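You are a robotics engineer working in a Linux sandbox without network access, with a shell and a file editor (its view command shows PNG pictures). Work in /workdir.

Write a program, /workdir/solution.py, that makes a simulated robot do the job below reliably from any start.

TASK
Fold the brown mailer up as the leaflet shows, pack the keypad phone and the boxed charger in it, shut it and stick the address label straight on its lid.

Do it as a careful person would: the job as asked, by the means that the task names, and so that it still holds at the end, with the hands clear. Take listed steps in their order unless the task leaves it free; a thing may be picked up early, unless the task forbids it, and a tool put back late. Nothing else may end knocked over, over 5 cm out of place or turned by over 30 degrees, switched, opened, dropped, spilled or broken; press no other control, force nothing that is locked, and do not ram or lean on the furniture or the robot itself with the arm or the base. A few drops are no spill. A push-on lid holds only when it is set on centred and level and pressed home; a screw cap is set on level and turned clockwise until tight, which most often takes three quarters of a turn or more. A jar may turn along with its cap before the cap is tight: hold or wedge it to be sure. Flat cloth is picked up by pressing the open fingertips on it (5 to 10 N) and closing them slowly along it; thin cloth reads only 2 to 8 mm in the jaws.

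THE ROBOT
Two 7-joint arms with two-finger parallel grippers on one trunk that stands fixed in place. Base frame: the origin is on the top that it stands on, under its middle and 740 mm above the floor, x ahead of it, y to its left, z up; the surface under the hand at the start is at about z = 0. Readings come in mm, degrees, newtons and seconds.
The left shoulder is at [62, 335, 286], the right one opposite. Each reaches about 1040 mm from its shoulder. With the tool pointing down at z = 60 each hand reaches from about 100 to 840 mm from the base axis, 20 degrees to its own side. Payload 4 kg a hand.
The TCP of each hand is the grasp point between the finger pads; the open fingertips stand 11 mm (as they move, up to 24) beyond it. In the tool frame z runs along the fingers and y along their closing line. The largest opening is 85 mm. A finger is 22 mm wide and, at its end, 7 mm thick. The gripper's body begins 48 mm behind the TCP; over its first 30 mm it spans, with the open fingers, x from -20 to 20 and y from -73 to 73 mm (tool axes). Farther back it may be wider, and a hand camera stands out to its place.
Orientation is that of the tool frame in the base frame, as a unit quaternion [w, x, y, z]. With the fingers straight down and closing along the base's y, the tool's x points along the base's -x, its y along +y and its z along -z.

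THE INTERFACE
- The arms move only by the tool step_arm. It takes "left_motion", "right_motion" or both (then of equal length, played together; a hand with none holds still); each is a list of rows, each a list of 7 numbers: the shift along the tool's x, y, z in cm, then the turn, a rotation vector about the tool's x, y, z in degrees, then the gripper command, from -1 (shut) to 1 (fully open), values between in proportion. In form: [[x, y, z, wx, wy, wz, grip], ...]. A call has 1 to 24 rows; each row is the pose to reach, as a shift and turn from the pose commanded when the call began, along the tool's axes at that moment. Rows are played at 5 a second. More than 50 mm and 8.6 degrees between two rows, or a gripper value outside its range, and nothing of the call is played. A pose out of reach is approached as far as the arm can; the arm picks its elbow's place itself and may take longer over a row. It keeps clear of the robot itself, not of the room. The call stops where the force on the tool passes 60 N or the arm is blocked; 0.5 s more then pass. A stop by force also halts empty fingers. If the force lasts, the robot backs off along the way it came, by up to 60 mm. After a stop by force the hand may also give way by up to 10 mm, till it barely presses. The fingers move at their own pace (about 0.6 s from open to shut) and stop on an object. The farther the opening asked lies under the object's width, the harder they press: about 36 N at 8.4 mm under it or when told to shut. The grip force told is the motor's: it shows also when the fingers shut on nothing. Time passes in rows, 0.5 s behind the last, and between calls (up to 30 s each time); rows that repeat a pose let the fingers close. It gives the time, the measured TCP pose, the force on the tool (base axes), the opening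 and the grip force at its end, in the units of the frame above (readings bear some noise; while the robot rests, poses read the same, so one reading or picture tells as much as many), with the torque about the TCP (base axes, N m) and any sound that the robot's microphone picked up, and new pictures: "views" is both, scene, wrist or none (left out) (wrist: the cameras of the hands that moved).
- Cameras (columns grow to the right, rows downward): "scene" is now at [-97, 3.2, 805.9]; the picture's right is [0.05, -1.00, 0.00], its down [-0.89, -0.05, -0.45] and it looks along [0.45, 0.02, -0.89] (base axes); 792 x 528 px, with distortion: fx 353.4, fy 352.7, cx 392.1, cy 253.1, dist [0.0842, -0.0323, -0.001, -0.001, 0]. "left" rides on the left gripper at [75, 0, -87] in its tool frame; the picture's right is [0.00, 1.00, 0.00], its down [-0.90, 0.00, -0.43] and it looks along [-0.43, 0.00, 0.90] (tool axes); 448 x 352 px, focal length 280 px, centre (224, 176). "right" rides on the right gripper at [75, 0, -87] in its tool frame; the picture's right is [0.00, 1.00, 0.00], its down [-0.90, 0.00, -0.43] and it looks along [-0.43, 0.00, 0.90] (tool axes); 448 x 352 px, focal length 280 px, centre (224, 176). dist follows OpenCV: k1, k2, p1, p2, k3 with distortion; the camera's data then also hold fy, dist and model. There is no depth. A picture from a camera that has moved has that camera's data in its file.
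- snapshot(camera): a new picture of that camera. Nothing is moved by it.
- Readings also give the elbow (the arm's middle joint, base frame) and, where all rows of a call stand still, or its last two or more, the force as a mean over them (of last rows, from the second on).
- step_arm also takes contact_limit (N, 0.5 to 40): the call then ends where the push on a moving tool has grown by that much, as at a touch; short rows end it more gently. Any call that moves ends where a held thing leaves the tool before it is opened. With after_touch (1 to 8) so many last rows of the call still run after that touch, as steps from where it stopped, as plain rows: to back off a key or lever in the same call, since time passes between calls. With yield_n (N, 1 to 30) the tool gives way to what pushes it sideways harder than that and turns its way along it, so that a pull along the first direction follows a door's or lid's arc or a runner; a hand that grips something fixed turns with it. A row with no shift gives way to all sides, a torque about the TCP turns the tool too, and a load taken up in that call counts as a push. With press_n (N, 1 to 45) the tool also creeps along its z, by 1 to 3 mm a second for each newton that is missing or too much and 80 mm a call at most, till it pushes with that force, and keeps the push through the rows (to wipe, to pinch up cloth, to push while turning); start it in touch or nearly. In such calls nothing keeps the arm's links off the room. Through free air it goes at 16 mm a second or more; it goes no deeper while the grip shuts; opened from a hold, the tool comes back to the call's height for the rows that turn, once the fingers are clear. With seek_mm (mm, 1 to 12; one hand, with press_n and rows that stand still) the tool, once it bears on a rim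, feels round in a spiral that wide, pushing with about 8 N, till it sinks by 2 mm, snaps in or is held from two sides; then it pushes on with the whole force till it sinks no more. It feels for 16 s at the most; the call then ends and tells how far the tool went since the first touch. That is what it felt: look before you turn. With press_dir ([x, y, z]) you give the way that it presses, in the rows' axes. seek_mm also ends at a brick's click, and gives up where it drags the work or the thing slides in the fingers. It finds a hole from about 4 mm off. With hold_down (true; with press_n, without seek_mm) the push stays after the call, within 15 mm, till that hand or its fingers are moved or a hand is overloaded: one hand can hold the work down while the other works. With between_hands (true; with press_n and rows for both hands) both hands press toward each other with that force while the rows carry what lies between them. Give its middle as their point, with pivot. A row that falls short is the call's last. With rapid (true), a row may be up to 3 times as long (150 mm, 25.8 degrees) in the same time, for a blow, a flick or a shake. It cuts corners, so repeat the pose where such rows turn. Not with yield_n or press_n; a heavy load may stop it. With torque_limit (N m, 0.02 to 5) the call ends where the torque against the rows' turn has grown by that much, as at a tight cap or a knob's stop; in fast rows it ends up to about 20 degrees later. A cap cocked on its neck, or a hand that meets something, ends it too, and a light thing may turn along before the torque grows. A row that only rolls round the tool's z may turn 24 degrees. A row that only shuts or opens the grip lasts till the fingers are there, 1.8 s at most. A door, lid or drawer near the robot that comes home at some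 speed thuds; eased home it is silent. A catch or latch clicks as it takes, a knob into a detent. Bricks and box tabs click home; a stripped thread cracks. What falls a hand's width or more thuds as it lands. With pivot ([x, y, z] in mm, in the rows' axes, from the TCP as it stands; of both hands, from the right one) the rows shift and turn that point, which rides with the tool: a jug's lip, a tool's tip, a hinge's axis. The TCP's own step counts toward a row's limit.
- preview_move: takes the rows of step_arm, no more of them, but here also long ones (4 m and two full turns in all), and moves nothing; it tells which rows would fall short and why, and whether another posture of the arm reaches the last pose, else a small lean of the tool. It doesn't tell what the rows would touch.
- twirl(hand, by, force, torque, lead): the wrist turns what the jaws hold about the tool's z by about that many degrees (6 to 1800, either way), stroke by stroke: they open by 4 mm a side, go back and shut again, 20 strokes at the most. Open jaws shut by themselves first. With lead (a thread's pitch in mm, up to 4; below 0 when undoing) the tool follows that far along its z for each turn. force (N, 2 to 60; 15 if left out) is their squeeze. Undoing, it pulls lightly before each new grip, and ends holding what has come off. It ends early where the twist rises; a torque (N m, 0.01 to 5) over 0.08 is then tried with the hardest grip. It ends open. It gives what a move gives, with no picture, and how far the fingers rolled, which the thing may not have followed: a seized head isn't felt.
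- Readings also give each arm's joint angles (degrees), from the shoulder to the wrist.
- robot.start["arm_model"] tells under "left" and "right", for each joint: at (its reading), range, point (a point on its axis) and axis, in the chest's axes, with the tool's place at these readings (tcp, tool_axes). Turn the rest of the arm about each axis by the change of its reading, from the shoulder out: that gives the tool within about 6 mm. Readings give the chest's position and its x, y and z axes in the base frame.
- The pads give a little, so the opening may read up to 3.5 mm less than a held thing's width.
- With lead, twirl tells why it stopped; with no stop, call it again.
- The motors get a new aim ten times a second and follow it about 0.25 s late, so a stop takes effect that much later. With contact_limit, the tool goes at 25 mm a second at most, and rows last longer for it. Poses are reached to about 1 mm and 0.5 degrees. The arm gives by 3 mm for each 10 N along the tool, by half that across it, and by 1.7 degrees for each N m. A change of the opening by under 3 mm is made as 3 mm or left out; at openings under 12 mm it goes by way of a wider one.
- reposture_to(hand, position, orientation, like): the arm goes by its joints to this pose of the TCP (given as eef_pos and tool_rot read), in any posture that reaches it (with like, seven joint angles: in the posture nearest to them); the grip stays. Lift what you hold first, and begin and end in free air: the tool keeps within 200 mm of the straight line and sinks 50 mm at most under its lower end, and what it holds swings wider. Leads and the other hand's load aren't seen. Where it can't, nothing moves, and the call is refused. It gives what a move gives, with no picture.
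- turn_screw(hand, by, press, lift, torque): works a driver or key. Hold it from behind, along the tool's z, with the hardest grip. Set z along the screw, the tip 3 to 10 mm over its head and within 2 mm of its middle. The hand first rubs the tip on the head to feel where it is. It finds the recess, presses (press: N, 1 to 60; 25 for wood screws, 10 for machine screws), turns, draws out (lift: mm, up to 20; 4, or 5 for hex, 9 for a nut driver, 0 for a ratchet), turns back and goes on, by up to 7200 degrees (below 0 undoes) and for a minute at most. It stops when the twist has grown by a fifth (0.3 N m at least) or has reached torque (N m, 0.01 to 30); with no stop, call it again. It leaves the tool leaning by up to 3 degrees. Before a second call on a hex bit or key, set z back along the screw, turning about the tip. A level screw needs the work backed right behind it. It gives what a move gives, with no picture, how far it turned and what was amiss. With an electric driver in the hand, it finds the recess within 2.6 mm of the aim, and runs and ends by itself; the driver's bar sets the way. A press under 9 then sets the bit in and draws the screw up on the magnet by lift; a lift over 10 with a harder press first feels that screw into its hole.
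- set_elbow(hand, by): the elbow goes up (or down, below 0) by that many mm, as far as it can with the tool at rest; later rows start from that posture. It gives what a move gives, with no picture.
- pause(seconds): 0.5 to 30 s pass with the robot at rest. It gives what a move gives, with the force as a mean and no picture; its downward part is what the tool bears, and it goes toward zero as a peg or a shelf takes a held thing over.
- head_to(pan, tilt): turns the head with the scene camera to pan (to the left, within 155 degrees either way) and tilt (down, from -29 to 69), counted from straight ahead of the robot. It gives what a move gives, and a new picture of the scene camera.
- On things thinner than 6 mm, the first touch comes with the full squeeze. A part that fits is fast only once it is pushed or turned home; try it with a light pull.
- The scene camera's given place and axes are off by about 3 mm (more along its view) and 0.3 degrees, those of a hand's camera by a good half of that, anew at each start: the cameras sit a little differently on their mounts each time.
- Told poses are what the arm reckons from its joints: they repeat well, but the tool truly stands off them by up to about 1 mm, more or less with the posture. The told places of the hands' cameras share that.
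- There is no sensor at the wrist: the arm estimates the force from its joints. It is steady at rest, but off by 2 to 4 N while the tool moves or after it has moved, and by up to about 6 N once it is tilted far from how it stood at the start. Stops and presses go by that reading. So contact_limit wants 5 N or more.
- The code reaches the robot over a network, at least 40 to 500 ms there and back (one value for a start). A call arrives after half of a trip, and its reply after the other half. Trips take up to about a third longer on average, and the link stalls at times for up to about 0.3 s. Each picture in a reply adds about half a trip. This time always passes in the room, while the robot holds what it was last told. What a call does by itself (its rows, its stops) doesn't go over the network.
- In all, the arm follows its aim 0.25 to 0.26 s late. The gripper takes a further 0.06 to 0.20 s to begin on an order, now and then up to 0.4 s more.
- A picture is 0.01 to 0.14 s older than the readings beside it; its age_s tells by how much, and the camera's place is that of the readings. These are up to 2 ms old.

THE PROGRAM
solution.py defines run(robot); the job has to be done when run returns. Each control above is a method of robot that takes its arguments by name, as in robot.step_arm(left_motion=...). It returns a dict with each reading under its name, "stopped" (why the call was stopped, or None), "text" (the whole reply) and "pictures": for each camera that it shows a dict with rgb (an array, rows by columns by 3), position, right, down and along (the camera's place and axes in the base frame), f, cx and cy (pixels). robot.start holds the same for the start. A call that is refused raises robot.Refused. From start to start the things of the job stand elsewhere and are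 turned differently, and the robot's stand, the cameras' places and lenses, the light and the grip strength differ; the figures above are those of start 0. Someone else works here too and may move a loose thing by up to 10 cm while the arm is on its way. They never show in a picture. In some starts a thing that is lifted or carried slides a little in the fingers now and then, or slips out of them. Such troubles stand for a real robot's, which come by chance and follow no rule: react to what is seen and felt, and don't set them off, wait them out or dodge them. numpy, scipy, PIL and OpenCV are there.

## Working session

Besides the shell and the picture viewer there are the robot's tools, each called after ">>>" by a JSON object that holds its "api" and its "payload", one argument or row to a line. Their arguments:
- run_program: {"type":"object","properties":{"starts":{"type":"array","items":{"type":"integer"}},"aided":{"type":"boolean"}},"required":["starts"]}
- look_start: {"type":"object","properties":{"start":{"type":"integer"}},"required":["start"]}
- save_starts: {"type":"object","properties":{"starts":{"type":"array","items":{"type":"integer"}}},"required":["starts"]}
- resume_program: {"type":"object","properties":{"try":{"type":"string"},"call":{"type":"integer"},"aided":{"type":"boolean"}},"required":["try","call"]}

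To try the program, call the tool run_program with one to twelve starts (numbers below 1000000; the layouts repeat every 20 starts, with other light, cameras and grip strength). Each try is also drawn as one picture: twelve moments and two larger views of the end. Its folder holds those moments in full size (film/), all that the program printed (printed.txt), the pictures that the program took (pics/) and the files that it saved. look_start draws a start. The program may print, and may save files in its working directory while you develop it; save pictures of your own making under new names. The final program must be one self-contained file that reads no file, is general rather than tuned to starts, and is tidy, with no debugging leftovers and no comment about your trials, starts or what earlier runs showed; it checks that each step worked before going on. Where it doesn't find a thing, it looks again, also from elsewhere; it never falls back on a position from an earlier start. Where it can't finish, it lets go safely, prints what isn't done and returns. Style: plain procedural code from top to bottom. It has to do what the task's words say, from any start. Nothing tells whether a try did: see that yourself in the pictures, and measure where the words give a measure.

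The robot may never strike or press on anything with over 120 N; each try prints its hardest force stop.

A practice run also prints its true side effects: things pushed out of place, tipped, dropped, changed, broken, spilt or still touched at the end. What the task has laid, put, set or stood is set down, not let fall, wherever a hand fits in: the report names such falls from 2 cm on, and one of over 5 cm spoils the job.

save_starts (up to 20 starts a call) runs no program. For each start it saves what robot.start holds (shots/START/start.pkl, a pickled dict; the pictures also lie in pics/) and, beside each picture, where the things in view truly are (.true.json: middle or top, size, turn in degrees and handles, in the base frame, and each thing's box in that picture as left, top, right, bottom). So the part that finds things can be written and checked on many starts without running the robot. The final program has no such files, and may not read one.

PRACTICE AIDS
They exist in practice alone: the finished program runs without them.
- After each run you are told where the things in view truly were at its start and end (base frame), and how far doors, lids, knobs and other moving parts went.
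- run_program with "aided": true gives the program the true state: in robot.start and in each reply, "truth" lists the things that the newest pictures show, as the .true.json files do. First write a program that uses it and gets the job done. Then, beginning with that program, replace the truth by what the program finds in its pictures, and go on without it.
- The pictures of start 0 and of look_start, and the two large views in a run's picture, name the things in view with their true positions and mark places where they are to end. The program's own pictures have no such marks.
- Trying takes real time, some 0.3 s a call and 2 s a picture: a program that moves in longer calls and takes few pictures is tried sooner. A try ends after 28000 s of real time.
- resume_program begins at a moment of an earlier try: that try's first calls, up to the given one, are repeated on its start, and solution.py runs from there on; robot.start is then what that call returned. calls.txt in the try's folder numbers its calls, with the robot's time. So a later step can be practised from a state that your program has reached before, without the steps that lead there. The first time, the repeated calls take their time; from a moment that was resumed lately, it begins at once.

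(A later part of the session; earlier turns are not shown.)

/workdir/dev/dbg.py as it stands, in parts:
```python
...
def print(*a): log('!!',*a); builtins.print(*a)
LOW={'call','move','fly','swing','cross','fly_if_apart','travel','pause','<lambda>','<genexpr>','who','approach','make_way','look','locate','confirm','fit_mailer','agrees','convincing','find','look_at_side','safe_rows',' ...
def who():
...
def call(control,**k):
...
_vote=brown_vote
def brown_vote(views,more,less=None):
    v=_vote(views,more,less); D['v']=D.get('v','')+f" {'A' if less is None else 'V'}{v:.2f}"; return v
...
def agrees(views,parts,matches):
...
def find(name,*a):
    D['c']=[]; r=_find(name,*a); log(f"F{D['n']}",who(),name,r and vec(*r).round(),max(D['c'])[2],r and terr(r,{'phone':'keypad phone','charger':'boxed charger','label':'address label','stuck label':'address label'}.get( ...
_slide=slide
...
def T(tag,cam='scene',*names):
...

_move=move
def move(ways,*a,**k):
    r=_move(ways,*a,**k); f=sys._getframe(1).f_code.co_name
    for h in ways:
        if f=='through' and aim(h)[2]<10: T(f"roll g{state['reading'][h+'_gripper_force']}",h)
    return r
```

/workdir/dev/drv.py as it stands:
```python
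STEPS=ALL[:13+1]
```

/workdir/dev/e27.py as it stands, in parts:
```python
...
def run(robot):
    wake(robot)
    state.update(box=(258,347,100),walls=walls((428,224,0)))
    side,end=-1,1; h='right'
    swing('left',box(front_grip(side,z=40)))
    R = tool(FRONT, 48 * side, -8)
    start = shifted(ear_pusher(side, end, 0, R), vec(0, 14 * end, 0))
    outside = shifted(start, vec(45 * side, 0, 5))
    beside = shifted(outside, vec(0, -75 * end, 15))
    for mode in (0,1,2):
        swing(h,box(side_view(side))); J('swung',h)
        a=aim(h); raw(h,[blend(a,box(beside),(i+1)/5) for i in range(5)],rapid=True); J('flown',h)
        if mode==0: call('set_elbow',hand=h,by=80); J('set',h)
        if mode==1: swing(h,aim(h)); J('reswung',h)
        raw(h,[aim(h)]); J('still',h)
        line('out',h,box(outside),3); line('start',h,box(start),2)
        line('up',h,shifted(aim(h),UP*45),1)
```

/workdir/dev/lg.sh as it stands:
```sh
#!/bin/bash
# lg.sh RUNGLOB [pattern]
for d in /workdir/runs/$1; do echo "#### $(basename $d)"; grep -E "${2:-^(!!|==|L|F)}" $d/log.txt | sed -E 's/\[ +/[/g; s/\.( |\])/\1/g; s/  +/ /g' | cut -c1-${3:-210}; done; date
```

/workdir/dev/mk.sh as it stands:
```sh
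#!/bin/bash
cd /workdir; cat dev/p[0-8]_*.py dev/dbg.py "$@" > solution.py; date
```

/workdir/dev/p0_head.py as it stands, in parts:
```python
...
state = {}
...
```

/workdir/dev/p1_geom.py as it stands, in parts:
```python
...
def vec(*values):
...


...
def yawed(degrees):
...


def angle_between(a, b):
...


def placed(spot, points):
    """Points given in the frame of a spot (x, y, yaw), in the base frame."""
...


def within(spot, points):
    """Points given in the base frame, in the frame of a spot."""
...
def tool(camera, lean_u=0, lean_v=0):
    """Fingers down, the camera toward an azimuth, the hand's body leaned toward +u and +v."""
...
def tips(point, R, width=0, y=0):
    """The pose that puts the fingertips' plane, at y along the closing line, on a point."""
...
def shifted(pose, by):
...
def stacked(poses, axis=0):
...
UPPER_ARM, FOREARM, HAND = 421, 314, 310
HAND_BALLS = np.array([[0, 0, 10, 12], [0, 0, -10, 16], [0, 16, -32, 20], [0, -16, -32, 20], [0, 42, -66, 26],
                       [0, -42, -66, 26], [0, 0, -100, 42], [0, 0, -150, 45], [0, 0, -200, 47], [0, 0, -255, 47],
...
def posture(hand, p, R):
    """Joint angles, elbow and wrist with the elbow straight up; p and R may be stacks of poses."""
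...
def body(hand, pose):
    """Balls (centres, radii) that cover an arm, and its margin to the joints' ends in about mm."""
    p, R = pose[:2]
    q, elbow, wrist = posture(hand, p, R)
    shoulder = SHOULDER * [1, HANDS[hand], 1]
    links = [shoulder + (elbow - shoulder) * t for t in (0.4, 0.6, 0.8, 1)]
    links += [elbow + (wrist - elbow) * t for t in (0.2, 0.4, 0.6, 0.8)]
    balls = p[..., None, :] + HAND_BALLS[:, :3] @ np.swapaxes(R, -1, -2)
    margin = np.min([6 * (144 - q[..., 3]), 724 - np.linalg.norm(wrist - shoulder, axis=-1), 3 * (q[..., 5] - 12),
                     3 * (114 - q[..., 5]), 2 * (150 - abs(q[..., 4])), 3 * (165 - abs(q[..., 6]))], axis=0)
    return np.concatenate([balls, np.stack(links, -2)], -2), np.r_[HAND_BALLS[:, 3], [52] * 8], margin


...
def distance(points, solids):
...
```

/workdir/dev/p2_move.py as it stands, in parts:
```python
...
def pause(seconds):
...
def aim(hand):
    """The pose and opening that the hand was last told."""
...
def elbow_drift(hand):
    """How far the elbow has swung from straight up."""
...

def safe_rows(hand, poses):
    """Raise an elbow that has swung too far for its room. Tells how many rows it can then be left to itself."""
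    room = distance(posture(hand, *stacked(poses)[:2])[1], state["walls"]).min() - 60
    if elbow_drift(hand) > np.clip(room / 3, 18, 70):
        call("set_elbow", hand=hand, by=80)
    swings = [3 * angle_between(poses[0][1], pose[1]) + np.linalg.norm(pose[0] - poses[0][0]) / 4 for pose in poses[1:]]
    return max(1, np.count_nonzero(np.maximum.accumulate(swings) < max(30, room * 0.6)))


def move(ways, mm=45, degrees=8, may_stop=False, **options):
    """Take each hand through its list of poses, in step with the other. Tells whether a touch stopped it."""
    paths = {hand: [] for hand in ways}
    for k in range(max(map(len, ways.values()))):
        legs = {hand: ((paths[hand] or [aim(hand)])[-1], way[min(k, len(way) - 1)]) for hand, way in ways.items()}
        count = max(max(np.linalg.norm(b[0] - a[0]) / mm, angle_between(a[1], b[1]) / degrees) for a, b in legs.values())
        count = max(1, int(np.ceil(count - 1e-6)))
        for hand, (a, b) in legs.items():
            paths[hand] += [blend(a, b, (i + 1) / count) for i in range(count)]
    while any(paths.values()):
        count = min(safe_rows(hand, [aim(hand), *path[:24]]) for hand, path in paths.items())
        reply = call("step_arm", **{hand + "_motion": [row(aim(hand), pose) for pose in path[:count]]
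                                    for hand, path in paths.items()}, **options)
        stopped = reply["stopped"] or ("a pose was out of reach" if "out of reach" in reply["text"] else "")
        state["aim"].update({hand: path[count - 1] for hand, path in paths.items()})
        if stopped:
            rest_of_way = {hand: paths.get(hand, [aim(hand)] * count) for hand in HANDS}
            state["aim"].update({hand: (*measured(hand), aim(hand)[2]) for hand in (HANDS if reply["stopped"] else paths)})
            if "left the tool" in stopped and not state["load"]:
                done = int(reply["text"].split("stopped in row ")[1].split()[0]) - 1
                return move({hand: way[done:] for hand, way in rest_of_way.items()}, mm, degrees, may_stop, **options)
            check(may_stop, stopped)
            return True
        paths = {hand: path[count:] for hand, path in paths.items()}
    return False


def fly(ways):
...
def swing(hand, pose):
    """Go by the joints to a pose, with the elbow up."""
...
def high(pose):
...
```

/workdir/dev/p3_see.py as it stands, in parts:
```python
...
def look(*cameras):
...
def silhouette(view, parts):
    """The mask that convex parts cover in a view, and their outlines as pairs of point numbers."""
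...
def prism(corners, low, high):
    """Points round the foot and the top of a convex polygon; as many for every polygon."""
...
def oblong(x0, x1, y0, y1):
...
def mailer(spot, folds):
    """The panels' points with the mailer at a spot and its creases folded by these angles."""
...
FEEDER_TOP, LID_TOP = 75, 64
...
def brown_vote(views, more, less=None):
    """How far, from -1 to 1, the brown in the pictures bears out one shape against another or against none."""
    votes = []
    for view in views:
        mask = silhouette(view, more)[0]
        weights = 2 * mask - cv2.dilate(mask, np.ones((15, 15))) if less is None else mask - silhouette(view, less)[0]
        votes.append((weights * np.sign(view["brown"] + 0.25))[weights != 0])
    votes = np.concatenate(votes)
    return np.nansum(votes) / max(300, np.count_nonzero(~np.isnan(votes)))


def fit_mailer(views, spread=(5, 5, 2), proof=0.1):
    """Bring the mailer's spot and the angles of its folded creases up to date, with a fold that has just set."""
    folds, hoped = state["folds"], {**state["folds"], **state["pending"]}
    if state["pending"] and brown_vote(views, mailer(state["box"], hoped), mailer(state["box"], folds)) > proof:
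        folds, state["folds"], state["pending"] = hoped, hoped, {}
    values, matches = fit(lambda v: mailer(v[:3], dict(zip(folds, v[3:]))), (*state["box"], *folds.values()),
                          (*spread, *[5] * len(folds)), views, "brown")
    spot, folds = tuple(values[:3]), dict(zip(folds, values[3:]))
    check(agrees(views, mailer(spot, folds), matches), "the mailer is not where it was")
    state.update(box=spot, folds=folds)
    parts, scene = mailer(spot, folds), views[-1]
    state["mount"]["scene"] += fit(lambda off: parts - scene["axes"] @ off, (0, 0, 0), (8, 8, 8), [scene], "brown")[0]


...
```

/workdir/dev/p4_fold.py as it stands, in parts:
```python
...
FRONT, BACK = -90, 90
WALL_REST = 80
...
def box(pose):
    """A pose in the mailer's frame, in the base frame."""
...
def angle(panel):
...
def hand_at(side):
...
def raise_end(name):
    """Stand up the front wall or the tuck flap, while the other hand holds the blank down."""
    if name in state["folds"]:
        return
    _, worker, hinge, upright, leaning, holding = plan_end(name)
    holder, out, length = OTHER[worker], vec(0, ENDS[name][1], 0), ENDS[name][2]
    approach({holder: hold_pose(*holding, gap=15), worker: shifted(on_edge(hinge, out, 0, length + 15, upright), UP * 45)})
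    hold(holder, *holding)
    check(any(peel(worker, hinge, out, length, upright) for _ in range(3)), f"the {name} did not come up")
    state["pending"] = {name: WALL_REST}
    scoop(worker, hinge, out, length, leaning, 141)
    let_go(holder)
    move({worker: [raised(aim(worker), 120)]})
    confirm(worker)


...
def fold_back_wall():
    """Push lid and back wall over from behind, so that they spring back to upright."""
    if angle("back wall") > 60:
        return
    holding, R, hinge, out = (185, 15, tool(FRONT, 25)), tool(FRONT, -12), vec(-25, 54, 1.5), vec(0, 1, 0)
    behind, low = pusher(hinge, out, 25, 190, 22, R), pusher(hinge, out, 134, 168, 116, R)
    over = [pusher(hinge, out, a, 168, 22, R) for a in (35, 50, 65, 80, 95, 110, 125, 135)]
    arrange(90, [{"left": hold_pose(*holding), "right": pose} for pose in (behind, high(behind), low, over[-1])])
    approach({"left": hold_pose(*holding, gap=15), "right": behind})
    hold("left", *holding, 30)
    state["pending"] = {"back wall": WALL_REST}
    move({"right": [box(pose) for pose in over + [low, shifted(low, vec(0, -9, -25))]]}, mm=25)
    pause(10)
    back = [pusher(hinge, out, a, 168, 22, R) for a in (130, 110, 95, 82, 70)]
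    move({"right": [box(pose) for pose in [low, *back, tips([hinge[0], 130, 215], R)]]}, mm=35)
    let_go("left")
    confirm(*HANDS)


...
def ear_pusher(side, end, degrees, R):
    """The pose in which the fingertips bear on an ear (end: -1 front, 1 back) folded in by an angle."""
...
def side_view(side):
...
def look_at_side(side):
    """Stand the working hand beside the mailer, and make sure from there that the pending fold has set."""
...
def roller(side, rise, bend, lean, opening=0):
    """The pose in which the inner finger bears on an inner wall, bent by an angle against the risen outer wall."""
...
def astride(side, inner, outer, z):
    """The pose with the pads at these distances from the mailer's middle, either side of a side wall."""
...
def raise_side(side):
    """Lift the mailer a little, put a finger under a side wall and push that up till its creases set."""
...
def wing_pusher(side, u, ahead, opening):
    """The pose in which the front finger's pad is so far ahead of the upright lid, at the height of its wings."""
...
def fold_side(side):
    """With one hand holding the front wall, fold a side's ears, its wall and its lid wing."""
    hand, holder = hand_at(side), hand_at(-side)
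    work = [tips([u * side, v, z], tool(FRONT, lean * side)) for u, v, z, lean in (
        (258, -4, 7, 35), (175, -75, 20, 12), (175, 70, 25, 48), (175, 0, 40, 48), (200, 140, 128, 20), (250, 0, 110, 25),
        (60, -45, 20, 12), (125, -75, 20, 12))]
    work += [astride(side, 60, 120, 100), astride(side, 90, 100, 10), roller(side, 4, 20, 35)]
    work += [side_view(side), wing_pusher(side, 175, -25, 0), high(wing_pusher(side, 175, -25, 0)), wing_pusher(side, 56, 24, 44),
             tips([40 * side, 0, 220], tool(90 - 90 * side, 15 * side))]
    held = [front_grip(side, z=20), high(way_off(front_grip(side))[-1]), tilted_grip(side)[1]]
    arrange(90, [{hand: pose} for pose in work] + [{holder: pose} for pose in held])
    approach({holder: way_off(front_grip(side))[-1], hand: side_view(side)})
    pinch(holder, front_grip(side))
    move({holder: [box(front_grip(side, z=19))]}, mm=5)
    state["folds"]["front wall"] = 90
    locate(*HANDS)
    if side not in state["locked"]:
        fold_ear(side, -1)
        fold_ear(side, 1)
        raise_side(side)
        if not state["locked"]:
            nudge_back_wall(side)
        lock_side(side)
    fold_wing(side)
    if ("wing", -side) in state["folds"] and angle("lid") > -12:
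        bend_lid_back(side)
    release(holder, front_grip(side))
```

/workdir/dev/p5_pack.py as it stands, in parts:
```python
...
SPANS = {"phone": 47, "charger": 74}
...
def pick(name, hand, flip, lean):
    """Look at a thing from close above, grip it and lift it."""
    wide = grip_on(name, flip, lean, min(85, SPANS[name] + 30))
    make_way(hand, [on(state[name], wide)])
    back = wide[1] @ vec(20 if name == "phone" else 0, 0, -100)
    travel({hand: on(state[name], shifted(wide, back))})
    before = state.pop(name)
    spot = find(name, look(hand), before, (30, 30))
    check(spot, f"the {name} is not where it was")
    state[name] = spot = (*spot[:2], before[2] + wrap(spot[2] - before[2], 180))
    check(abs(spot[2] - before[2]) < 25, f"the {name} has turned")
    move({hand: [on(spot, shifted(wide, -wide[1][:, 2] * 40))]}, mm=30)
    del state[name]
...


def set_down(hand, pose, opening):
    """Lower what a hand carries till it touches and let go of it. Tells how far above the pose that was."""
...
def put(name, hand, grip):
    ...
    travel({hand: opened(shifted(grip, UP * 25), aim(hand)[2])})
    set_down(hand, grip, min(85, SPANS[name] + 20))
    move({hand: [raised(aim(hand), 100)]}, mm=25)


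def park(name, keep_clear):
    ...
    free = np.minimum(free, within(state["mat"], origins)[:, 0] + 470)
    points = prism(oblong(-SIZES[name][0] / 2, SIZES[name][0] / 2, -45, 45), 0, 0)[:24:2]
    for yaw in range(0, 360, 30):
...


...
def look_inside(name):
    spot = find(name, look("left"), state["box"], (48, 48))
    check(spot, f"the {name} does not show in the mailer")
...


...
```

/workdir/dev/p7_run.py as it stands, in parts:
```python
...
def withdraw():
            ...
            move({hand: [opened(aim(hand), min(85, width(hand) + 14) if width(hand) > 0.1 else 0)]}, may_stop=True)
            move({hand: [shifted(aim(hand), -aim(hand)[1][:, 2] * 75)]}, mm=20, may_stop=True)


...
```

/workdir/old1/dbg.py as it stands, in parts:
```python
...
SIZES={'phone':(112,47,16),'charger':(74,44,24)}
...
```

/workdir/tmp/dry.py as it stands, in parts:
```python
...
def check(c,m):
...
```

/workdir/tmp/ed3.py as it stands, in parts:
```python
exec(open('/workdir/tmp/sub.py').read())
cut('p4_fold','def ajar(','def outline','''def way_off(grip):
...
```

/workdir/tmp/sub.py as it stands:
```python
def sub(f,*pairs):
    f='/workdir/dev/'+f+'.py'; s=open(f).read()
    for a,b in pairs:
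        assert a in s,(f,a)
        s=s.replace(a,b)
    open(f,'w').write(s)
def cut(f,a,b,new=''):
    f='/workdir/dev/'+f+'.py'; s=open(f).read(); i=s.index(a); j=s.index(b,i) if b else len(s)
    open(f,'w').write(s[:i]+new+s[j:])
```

```bash
cd /workdir; python - <<'E'
exec(open('/workdir/tmp/sub.py').read())
sub('p1_geom',('np.r_[HAND_BALLS[:, 3], [52] * 8], margin','np.r_[HAND_BALLS[:, 3], LINK_RADII], margin'),
('''HAND_BALLS = np''','''LINK_RADII = 52, 55, 68, 76, 68, 55, 52, 52
HAND_BALLS = np'''))
cut('p2_move','def safe_rows','def move(','''def elbow_room(hand, poses):
    return distance(posture(hand, *stacked(poses)[:2])[1], state["walls"]).min() - max(LINK_RADII)


def safe_rows(hand, poses, in_air):
    """Raise an elbow that has swung too far for its room. Tells how many rows it can then be left to itself."""
    room = elbow_room(hand, poses)
    if elbow_drift(hand) > np.clip(room / 2, 45, 75):
        call("set_elbow", hand=hand, by=80)
    swings = [3 * angle_between(poses[0][1], pose[1]) + np.linalg.norm(pose[0] - poses[0][0]) / 4 for pose in poses[1:]]
    return max(1, np.count_nonzero(np.maximum.accumulate(swings) < np.clip(room * 0.6, 30, 75 if in_air else 150)))


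def straighten(hand):
    """Swing the elbow of a hand in free air back to straight up. The farther it has to go, the more the hand sways."""
    most = 1e3 if high(aim(hand))[0][2] < aim(hand)[0][2] + 1 else 100
    if np.clip(elbow_room(hand, [aim(hand)]) / 5, 18, 40) < elbow_drift(hand) < most:
        swing(hand, aim(hand))


''')
sub('p2_move',('safe_rows(hand, [aim(hand), *path[:24]]) for','safe_rows(hand, [aim(hand), *path[:24]], "rapid" in options) for'),
('''        paths = {hand: path[count:] for hand, path in paths.items()}
''','''        for hand in paths:
            del paths[hand][:count]
            if "rapid" in options:
                straighten(hand)
'''))
sub('p3_see',('''        folds, state["folds"], state["pending"] = hoped, hoped, {}
''','''        folds = hoped
'''),
('''    spot, folds = tuple(values[:3]), dict(zip(folds, values[3:]))
    check(agrees(views, mailer(spot, folds), matches), "the mailer is not where it was")
    state.update(box=spot, folds=folds)
''','''    pending = {} if folds is hoped else state["pending"]
    spot, folds = tuple(values[:3]), dict(zip(folds, values[3:]))
    check(agrees(views, mailer(spot, folds), matches), "the mailer is not where it was")
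    state.update(box=spot, folds=folds, pending=pending)
'''),
('''        weights = 2 * mask - cv2.dilate(mask, np.ones((15, 15))) if less is None else mask - silhouette(view, less)[0]
''','''        weights = 2 * mask - cv2.dilate(mask, np.ones((15, 15))) if less is None else mask - silhouette(view, less)[0]
        if less is None and len(state["locked"]) == 2:
            weights *= 1 - silhouette(view, placed(state["box"], CONTENTS)[None])[0]
'''),
('''def brown_vote(''','''CONTENTS = prism(oblong(-60, 60, -45, 45), 3, LID_TOP)


def brown_vote('''))
sub('p4_fold',('state["pending"] = {"back wall": WALL_REST}','state["pending"] = {"back wall": 89, ("back ear", 1): -19, ("back ear", -1): -19}'),
('''    if name in state["folds"]:
        return
    R = tool(FRONT, 48''','''    if angle(name) > 45:
        return
    R = tool(FRONT, 48'''),
('''    start = shifted(ear_pusher(side, end, 0, R), vec(0, 14 * end, 0))
    outside = shifted(start, vec(45 * side, 0, 5))
    beside = shifted(outside, vec(0, -75 * end, 15))
''','''    behind = 14 - 0.8 * angle(name)
    start = shifted(ear_pusher(side, end, 0, R), vec(0, behind * end, 0))
    outside = shifted(start, vec(45 * side, 0, 5))
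    beside = shifted(outside, vec(0, -(61 + behind) * end, 15))
'''),
('''    work += [side_view(side), wing_pusher(side, 175, -25, 0), high(wing_pusher(side, 175, -25, 0)), wing_pusher(side, 56, 24, 44),
             tips([40 * side, 0, 220], tool(90 - 90 * side, 15 * side))]
''','''    work += [wing_pusher(side, *step) for step in ((175, -25, 0), (124, -25, 0), (122, 22, 25), (56, 24, 44))]
    work += [side_view(side), high(wing_pusher(side, 175, -25, 0)), tips([40 * side, 0, 220], tool(90 - 90 * side, 15 * side))]
'''))
sub('p5_pack',('min(85, SPANS[name] + 30))','min(85, SPANS[name] + 17))'),
('set_down(hand, grip, min(85, SPANS[name] + 20))','set_down(hand, grip, min(85, SPANS[name] + 14))'),
('prism(oblong(-SIZES[name][0] / 2, SIZES[name][0] / 2, -45, 45), 0, 0)[:24:2]','prism(oblong(-58, 58, -45, 45), 0, 0)[:24:2]'),
('spot = find(name, look("left"), state["box"], (48, 48))','spot = find({"phone": "packed phone"}.get(name, name), look("left"), state["box"], (48, 48))'))
sub('p7_run',('''            move({hand: [shifted(aim(hand), -aim(hand)[1][:, 2] * 75)]}, mm=20, may_stop=True)
''','''            way = [shifted(aim(hand), -aim(hand)[1][:, 2] * 75)]
            if state["locked"] and within(state["box"], way[0][0])[1] < 0:
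                way.append(shifted(way[0], yawed(state["box"][2]) @ vec(0, -25, 0)))
            move({hand: way}, mm=20, may_stop=True)
'''))
E
sed -i "s/'stuck label':'address label'/'stuck label':'address label','packed phone':'keypad phone'/; s/'safe_rows',/'safe_rows','straighten',/" dev/dbg.py
cat > dev/x3.py <<'E'
def TT(tag): T(tag,'scene')
def drive():
    side,end=-1,1; hand=hand_at(side); name=("back ear",side)
    state['folds'].update({("back ear",1):-20,name:-20})
    R = tool(FRONT, 48 * side, -8); behind=30
    start = shifted(ear_pusher(side, end, 0, R), vec(0, behind * end, 0))
    outside = shifted(start, vec(45 * side, 0, 5))
    beside = shifted(outside, vec(0, -(61 + behind) * end, 15))
    fly({hand: [box(beside)]}); TT('beside')
    move({hand: [box(outside),box(start)]}, mm=25); TT('start')
    for A in ((0,20,40,60),(80,100),(120,),(140,),(150,),(160,)):
        move({hand: [box(ear_pusher(side, end, a, R)) for a in A]}, mm=25); TT(f'ear{A[-1]}')
    pause(3); TT('held')
    move({hand: [box(ear_pusher(side, end, a, R)) for a in (135, 110, 85)] + [box(beside)]}, mm=25); TT('left')
    state["pending"] = {name: 90}
    look_at_side(side); raise_side(side); TT('raised')
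    R=tool(FRONT, 20 * side)
    fly({hand: [box(tips([u * side, v, 128], R)) for u, v in ((215, 60), (200, 140), (112, 140))]}); TT('behind')
    for v in (66,56,46):
        move({hand: [box(tips([112 * side, v, 128], R))]}, mm=18); TT(f'nudge{v}')
    move({hand: [box(tips([112 * side, 110, 128], R))]}, mm=18); TT('nudged')
    fly({hand: [box(tips([u * side, v, 128], R)) for u, v in ((200, 125), (215, 60))]})
    fly({hand: [box(tips([250 * side, -8, z], tool(FRONT, 25 * side))) for z in (110, 35)]}); TT('ready')
    steps = (20, 15, 25), (32, 25, 25), (46, 35, 25), (60, 40, 20), (72, 42, 14, 20), (84, 44, 7, 40), (93, 48, 0, 62)
    for part in (steps[:3],steps[3:5],steps[5:]):
        move({hand: [box(roller(side, *step)) for step in part]}, mm=25); TT(f'roll{part[-1][0]}')
    move({hand: [box(roller(side, 93, bend, 0, 62)) for bend in (66, 82)]}, mm=10); TT('level')
    for step in ((53, 113, 60),(54, 104, 50), (59, 102, 39), (66, 101, 29), (72, 100, 19), (84, 100, 19),(92.2,97.2,19)):
        move({hand: [box(astride(side, *step))]}, mm=6, may_stop=True); T(f'{step}',hand)
    move({hand: [box(astride(side, 92.2,97.2,-2))]}, mm=4, may_stop=True); T('dragged',hand)
    move({hand: [box(astride(side, 82,108,2))]}, may_stop=True); T('opened',hand)
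E
python dev/res2.py dev/x3.py 056_start199:175
```

```text
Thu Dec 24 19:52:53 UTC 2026
resume 056_start199 call 175
```

>>> {"api": "resume_program", "payload": {
  "try": "056_start199",
  "call": 175,
  "aided": true
}}

```text
start 199: the program ran to its end; ended at 458 s after 89 calls; force stops 0; side effects: post box is still touched; post box front is still touched; post box left inner is still touched; picture: runs/059_start199/film.png
truly, at the start (base frame, mm): brown mailer middle [315.0, 219.0, 2.0], turned 65.0 degrees; keypad phone middle [247.0, 473.0, 8.0], turned 1.0 degrees; brown mailer inside top [311.0, 220.0, 3.0], turned 65.0 degrees; boxed charger middle [425.0, 512.0, 12.0], turned -100.0 degrees; address label middle [203.0, -204.0, 75.0], turned -124.0 degrees; leaflet middle [632.0, 484.0, 133.0], turned -91.0 degrees; brown mailer left front ear middle [340.0, 75.0, 2.0], turned to -0.0 degrees (shut 90.0, open 0.0); brown mailer left outer wall middle [259.0, 101.0, 2.0], turned to -0.0 degrees (shut 90.0, open 0.0); brown mailer front wall middle [392.0, 182.0, 2.0], turned to 0.0 degrees (shut 90.0, open 0.0); brown mailer right inner wall middle [400.0, 398.0, 2.0], turned to 0.0 degrees (shut 90.0, open 0.0); brown mailer left wall top middle [244.0, 70.0, 2.0], turned to 0.0 degrees (shut 90.0, open 0.0); brown mailer left inner wall middle [229.0, 39.0, 2.0], turned to 0.0 degrees (shut 90.0, open 0.0); brown mailer right wall top middle [386.0, 367.0, 2.0], turned to 0.0 degrees (shut 90.0, open 0.0); brown mailer left back ear middle [188.0, 148.0, 2.0], turned to 0.0 degrees (shut 90.0, open 0.0); brown mailer right outer wall middle [371.0, 336.0, 2.0], turned to -0.0 degrees (shut 90.0, open 0.0); brown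 mailer right back ear middle [290.0, 362.0, 2.0], turned to 0.0 degrees (shut 90.0, open 0.0)
truly, at the end (base frame, mm): brown mailer middle [470.0, -2.0, 2.0], turned 90.0 degrees; keypad phone middle [247.0, 473.0, 8.0], turned 1.0 degrees; brown mailer inside top [466.0, -2.0, 3.0], turned 90.0 degrees; boxed charger middle [425.0, 512.0, 12.0], turned -100.0 degrees; address label middle [203.0, -204.0, 75.0], turned -124.0 degrees; brown mailer left front ear middle [500.0, -98.0, 32.0], turned to 89.5 degrees (shut 90.0, open 0.0); brown mailer left outer wall middle [469.0, -101.0, 33.0], turned to 89.6 degrees (shut 90.0, open 0.0); brown mailer left inner wall middle [469.0, -92.0, 36.0], turned to 106.4 degrees (shut 90.0, open 0.0); brown mailer left wall top middle [469.0, -98.0, 66.0], turned to 67.7 degrees (shut 90.0, open 0.0); brown mailer front wall middle [524.0, -3.0, 33.0], turned to 90.0 degrees (shut 90.0, open 0.0); brown mailer right front ear middle [525.0, 116.0, 32.0], turned to -0.7 degrees (shut 90.0, open 0.0); brown mailer right outer wall middle [471.0, 128.0, 2.0], turned to 0.4 degrees (shut 90.0, open 0.0); brown mailer back wall middle [412.0, -2.0, 33.0], turned to 81.9 degrees (shut 90.0, open 0.0); brown mailer left lid wing middle [401.0, -112.0, 116.0], turned to 4.9 degrees (shut 90.0, open 0.0); brown mailer right wall top middle [471.0, 162.0, 2.0], turned to 0.1 degrees (shut 90.0, open 0.0); brown mailer right back ear middle [405.0, 115.0, 30.0], turned to -19.4 degrees (shut 90.0, open 0.0)
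truly, parts that move: brown mailer left front ear turns from 90 (shut) to 0 (open) degrees: -0 at the start, -5.6 to 158.8 on the way, 89.5 at the end; brown mailer left outer wall turns from 90 (shut) to 0 (open) degrees: -0 at the start, -0 to 90.5 on the way, 89.6 at the end; brown mailer front wall turns from 90 (shut) to 0 (open) degrees: 0 at the start, 0 to 137.6 on the way, 90 at the end; brown mailer right inner wall turns from 90 (shut) to 0 (open) degrees: 0 at the start, 0 to 0.9 on the way, 0.7 at the end; brown mailer left wall top turns from 90 (shut) to 0 (open) degrees: 0 at the start, 0 to 77 on the way, 67.7 at the end; brown mailer left inner wall turns from 90 (shut) to 0 (open) degrees: 0 at the start, 0 to 111.5 on the way, 106.4 at the end; brown mailer right wall top turns from 90 (shut) to 0 (open) degrees: 0 at the start, -0.8 to 0.1 on the way, 0.1 at the end; brown mailer left back ear turns from 90 (shut) to 0 (open) degrees: 0 at the start, -46.3 to 101.2 on the way, 88.4 at the end
```

```bash
cd /workdir; dev/lg.sh '059*' '^(!!|==|L|F|T|m)' 150 | grep -v 'out of reach'
```

```text
#### 059_start199
m176 drive t357 R[-189 -4 72] F[-1 -2 -1] w0.0 e56
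m177 drive t359 R~[-188 -4 72] F[2 -1 1] w0.0 e8
m178 drive t360 R[-178 5 47] F[2 -1 1] w0.0 e45
m179 drive t362 R~[-178 4 47] F[-1 0 2] w0.0 e6
m180 drive t363 R[-173 9 36] F[2 -0 2] w0.0 e14
T181 beside FW90 BW83 LFE92 LBE-22 err[-1.9 1 -0.2]
m182 drive t365 R[-128 99 15] F[2 -1 1] w0.0 e41
T183 start FW90 BW83 LFE92 LBE-22 err[-1.9 1 -0.2]
m184 drive t368 R[-121 33 22] F[-0 -1 -0] w0.0 e32
T185 ear60 FW90 BW88 LFE92 LBE56 err[-2.9 1 -0.2]
m186 drive t370 R[-95 22 24] F[-0 0 1] w0.0 e36
T187 ear100 FW90 BW87 RBE-22 LFE92 err[-1.9 0 -0.2]
m188 drive t371 R[-85 23 24] F[1 -0 1] w0.0 e38
T189 ear120 FW90 BW86 RBE-22 LFE92 err[-1.9 0 0.8]
m190 drive t372 R[-75 28 23] F[-0 -1 2] w0.0 e42
T191 ear140 FW90 BW84 RBE-22 LFE92 err[-1.9 -1 0.8]
m192 drive t374 R[-71 31 23] F[0 0 1] w0.0 e44
T193 ear150 FW90 BW80 LFE92 err[-1.9 -1 0.8]
m194 drive t376 R[-67 35 22] F[0 -1 1] w0.0 e46
T195 ear160 FW90 BW78 LFE92 err[-1.9 -1 0.8]
m196 drive t380
T197 held FW90 BW78 LFE92 err[-1.9 -1 0.8]
m198 drive t382 R[-174 9 36] F[3 -0 2] w0.0 e14
T199 left FW90 BW78 RBE-22 LFE92 err[-2.9 1 -0.2]
m200 drive t384 R[-184 1 59] F[-0 -1 0] w0.0 e3
m201 drive t386 R[-193 -7 86] F[0 0 0] w0.0 e35
m202 drive t387 R[-200 -12 100] F[-0 -1 -1] w0.0 e68
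m203 drive t389 R~[-200 -12 100] F[-1 2 -0] w0.0 e3
L206 drive [470 -1 90] err[-1.8 0.2 -0.2] V0.93 73:0/108:3/83:5 A0.97 FW90 TF83 BW80 RBE-20 LBE90 ?LFE=92
m207 raise_side t392 R[-228 -7 72] F[0 0 -2] w0.0 e84
m208 raise_side t395 R~[-228 -8 72] F[-0 -1 -0] w0.0 e6
m209 raise_side t396 R[-258 -4 48] F[0 -0 2] w0.0 e28
m210 raise_side t397 R[-257 -4 7] F[0 -2 1] w0.0 e37
m211 raise_side t400 L[33 -61 52] F[-1 -0 -1] w2.8 e16
m212 raise_side t401 R[-223 -4 7] F[2 -0 2] w0.0 e45
m213 raise_side t403 L[31 -55 24] F[2 1 9] w2.8 e19
m214 raise_side t406 R[-131 -16 105] F[-1 -1 -0] w0.0 e3
m215 raise_side t409
m216 raise_side t411 R[-250 0 100] F[1 -1 1] w0.0 e1
m217 raise_side t412 R[-216 -8 99] F[-0 -0 1] w0.0 e15
m218 raise_side t413 R[-199 -12 100] F[-1 -0 -0] w0.0 e42
m219 raise_side t415 R~[-200 -12 100] F[-1 -1 0] w0.0 e4
L222 raise_side [470 -1 90] err[-1 0.8 -0.5] V0.97 74:0/87:10/78:3 A0.97 FW90 TF83 BW80 RBE-20 LBE90 LOW38 ?LFE=92
T223 raised FW90 BW79 LFE92 LBE93 LOW38 err[-1 0.8 -0.5]
m224 drive t418 R[-210 36 118] F[-0 -0 0] w0.0 e47
m225 drive t420 R~[-210 36 118] F[0 1 -1] w0.0 e7
m226 drive t422 R[-112 141 128] F[1 -1 0] w0.0 e22
T227 behind FW90 BW79 TF84 RBE-19 LFE92 LBE93 err[-1 0.8 -0.5]
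m228 drive t425 R[-112 66 128] F[0 -1 0] w0.0 e22
T229 nudge66 FW90 BW89 TF84 LFE92 LBE93 err[-1 0.8 -0.5]
m230 drive t426 R[-112 56 128] F[2 1 2] w0.0 e22
T231 nudge56 FW90 BW92 TF84 LFE92 LBE93 err[-2 0.8 -0.5]
m232 drive t427 R[-112 47 127] F[-0 -0 2] w0.0 e21
T233 nudge46 FW91 BW93 L5 TF83 LFE92 LBE93 LLW7 err[-3 1.8 -0.5]
m234 drive t429 R[-111 110 128] F[-0 -0 1] w0.0 e23
T235 nudged FW90 BW92 RBE-19 LFE92 LBE93 err[-1 0.8 -0.5]
m236 drive t431 R[-215 60 127] F[2 0 0] w0.0 e16
m237 drive t432 R[-251 -9 35] F[1 0 0] w0.0 e31
T238 ready FW90 BW91 RBE-19 LFE92 LOW38 err[-1 0.8 -0.5]
m239 drive t435 R[-157 -15 95] F[1 0 2] w0.0 e12
T240 roll46 FW90 BW91 LFE92 LBE93 LOW63 err[-1 0.8 -0.5]
m241 drive t437 R[-114 -15 107] F[-0 0 -2] w19.9 e1
T242 roll72 FW90 BW78 LFE92 LBE93 LLW5 LOW89 LWT5 LIW4 err[-1 0.8 -0.5]
m243 drive t439 R[-93 -15 102] F[-1 -0 1] w62.4 e13
T244 roll93 FW90 BW78 LFE93 LBE93 LLW5 LOW90 LWT40 LIW14 err[-1 0.8 -0.5]
m245 drive t441 R[-77 -15 74] F[0 -2 2] w62.7 e12
T246 level FW90 BW78 LFE93 LBE95 LLW5 LOW90 LWT65 LIW22 err[-1 -0.2 -0.5]
m247 drive t442 R[-82 -14 61] F[2 -1 2] w59.9 e12
T248 (53, 113, 60) FW90 BW79 LFE92 LLW5 LOW86 LWT77 LIW29 err[-1 1.8 -0.5]
m249 drive t444 R[-79 -13 50] F[2 0 2] w50.1 e12
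T250 (54, 104, 50) FW90 BW79 LFE92 LLW5 LOW88 LWT74 LIW44 err[-1 1.8 -0.5]
m251 drive t445 R[-80 -12 39] F[3 -0 2] w42.8 e11
T252 (59, 102, 39) FW90 BW80 LFE92 LLW5 LOW88 LWT73 LIW60 err[-1 0.8 -0.5]
m253 drive t448 R[-83 -11 29] F[-0 -0 1] w35.3 e11
T254 (66, 101, 29) FW90 BW80 LFE92 LLW5 LOW89 LWT71 LIW76 err[-1 0.8 -0.5]
m255 drive t449 R[-87 -10 20] F[-1 0 1] w25.5 e13
T256 (72, 100, 19) FW90 BW80 LFE92 LLW5 LOW89 LWT68 LIW90 err[-1 0.8 -0.5]
m257 drive t451 R[-92 -10 19] F[3 2 1] w16.0 e12
T258 (84, 100, 19) FW90 BW80 RBE-19 LFE90 LLW5 LOW90 LWT68 LIW104 err[-1 0.8 -0.5]
m259 drive t452 R[-95 -10 19] F[2 1 0] w9.2 e12
T260 (92.2, 97.2, 19) FW90 BW81 RBE-19 LFE90 LLW5 LOW90 LWT68 LIW112 err[-1 -0.2 -0.5]
m261 drive t455 R[-95 -11 13] F[-4 3 28] w9.2 e12
T262 dragged FW90 BW82 RBE-19 LFE90 LLW5 LOW90 LWT70 LIW110 err[-1 -0.2 -0.5]
m263 drive t457 R[-94 -10 5] F[2 -0 5] w26.9 e11
T264 opened FW90 BW82 RBE-19 LFE90 LLW5 LOW90 LWT68 LIW106 err[-0 0.8 -0.5]
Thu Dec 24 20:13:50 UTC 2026
```

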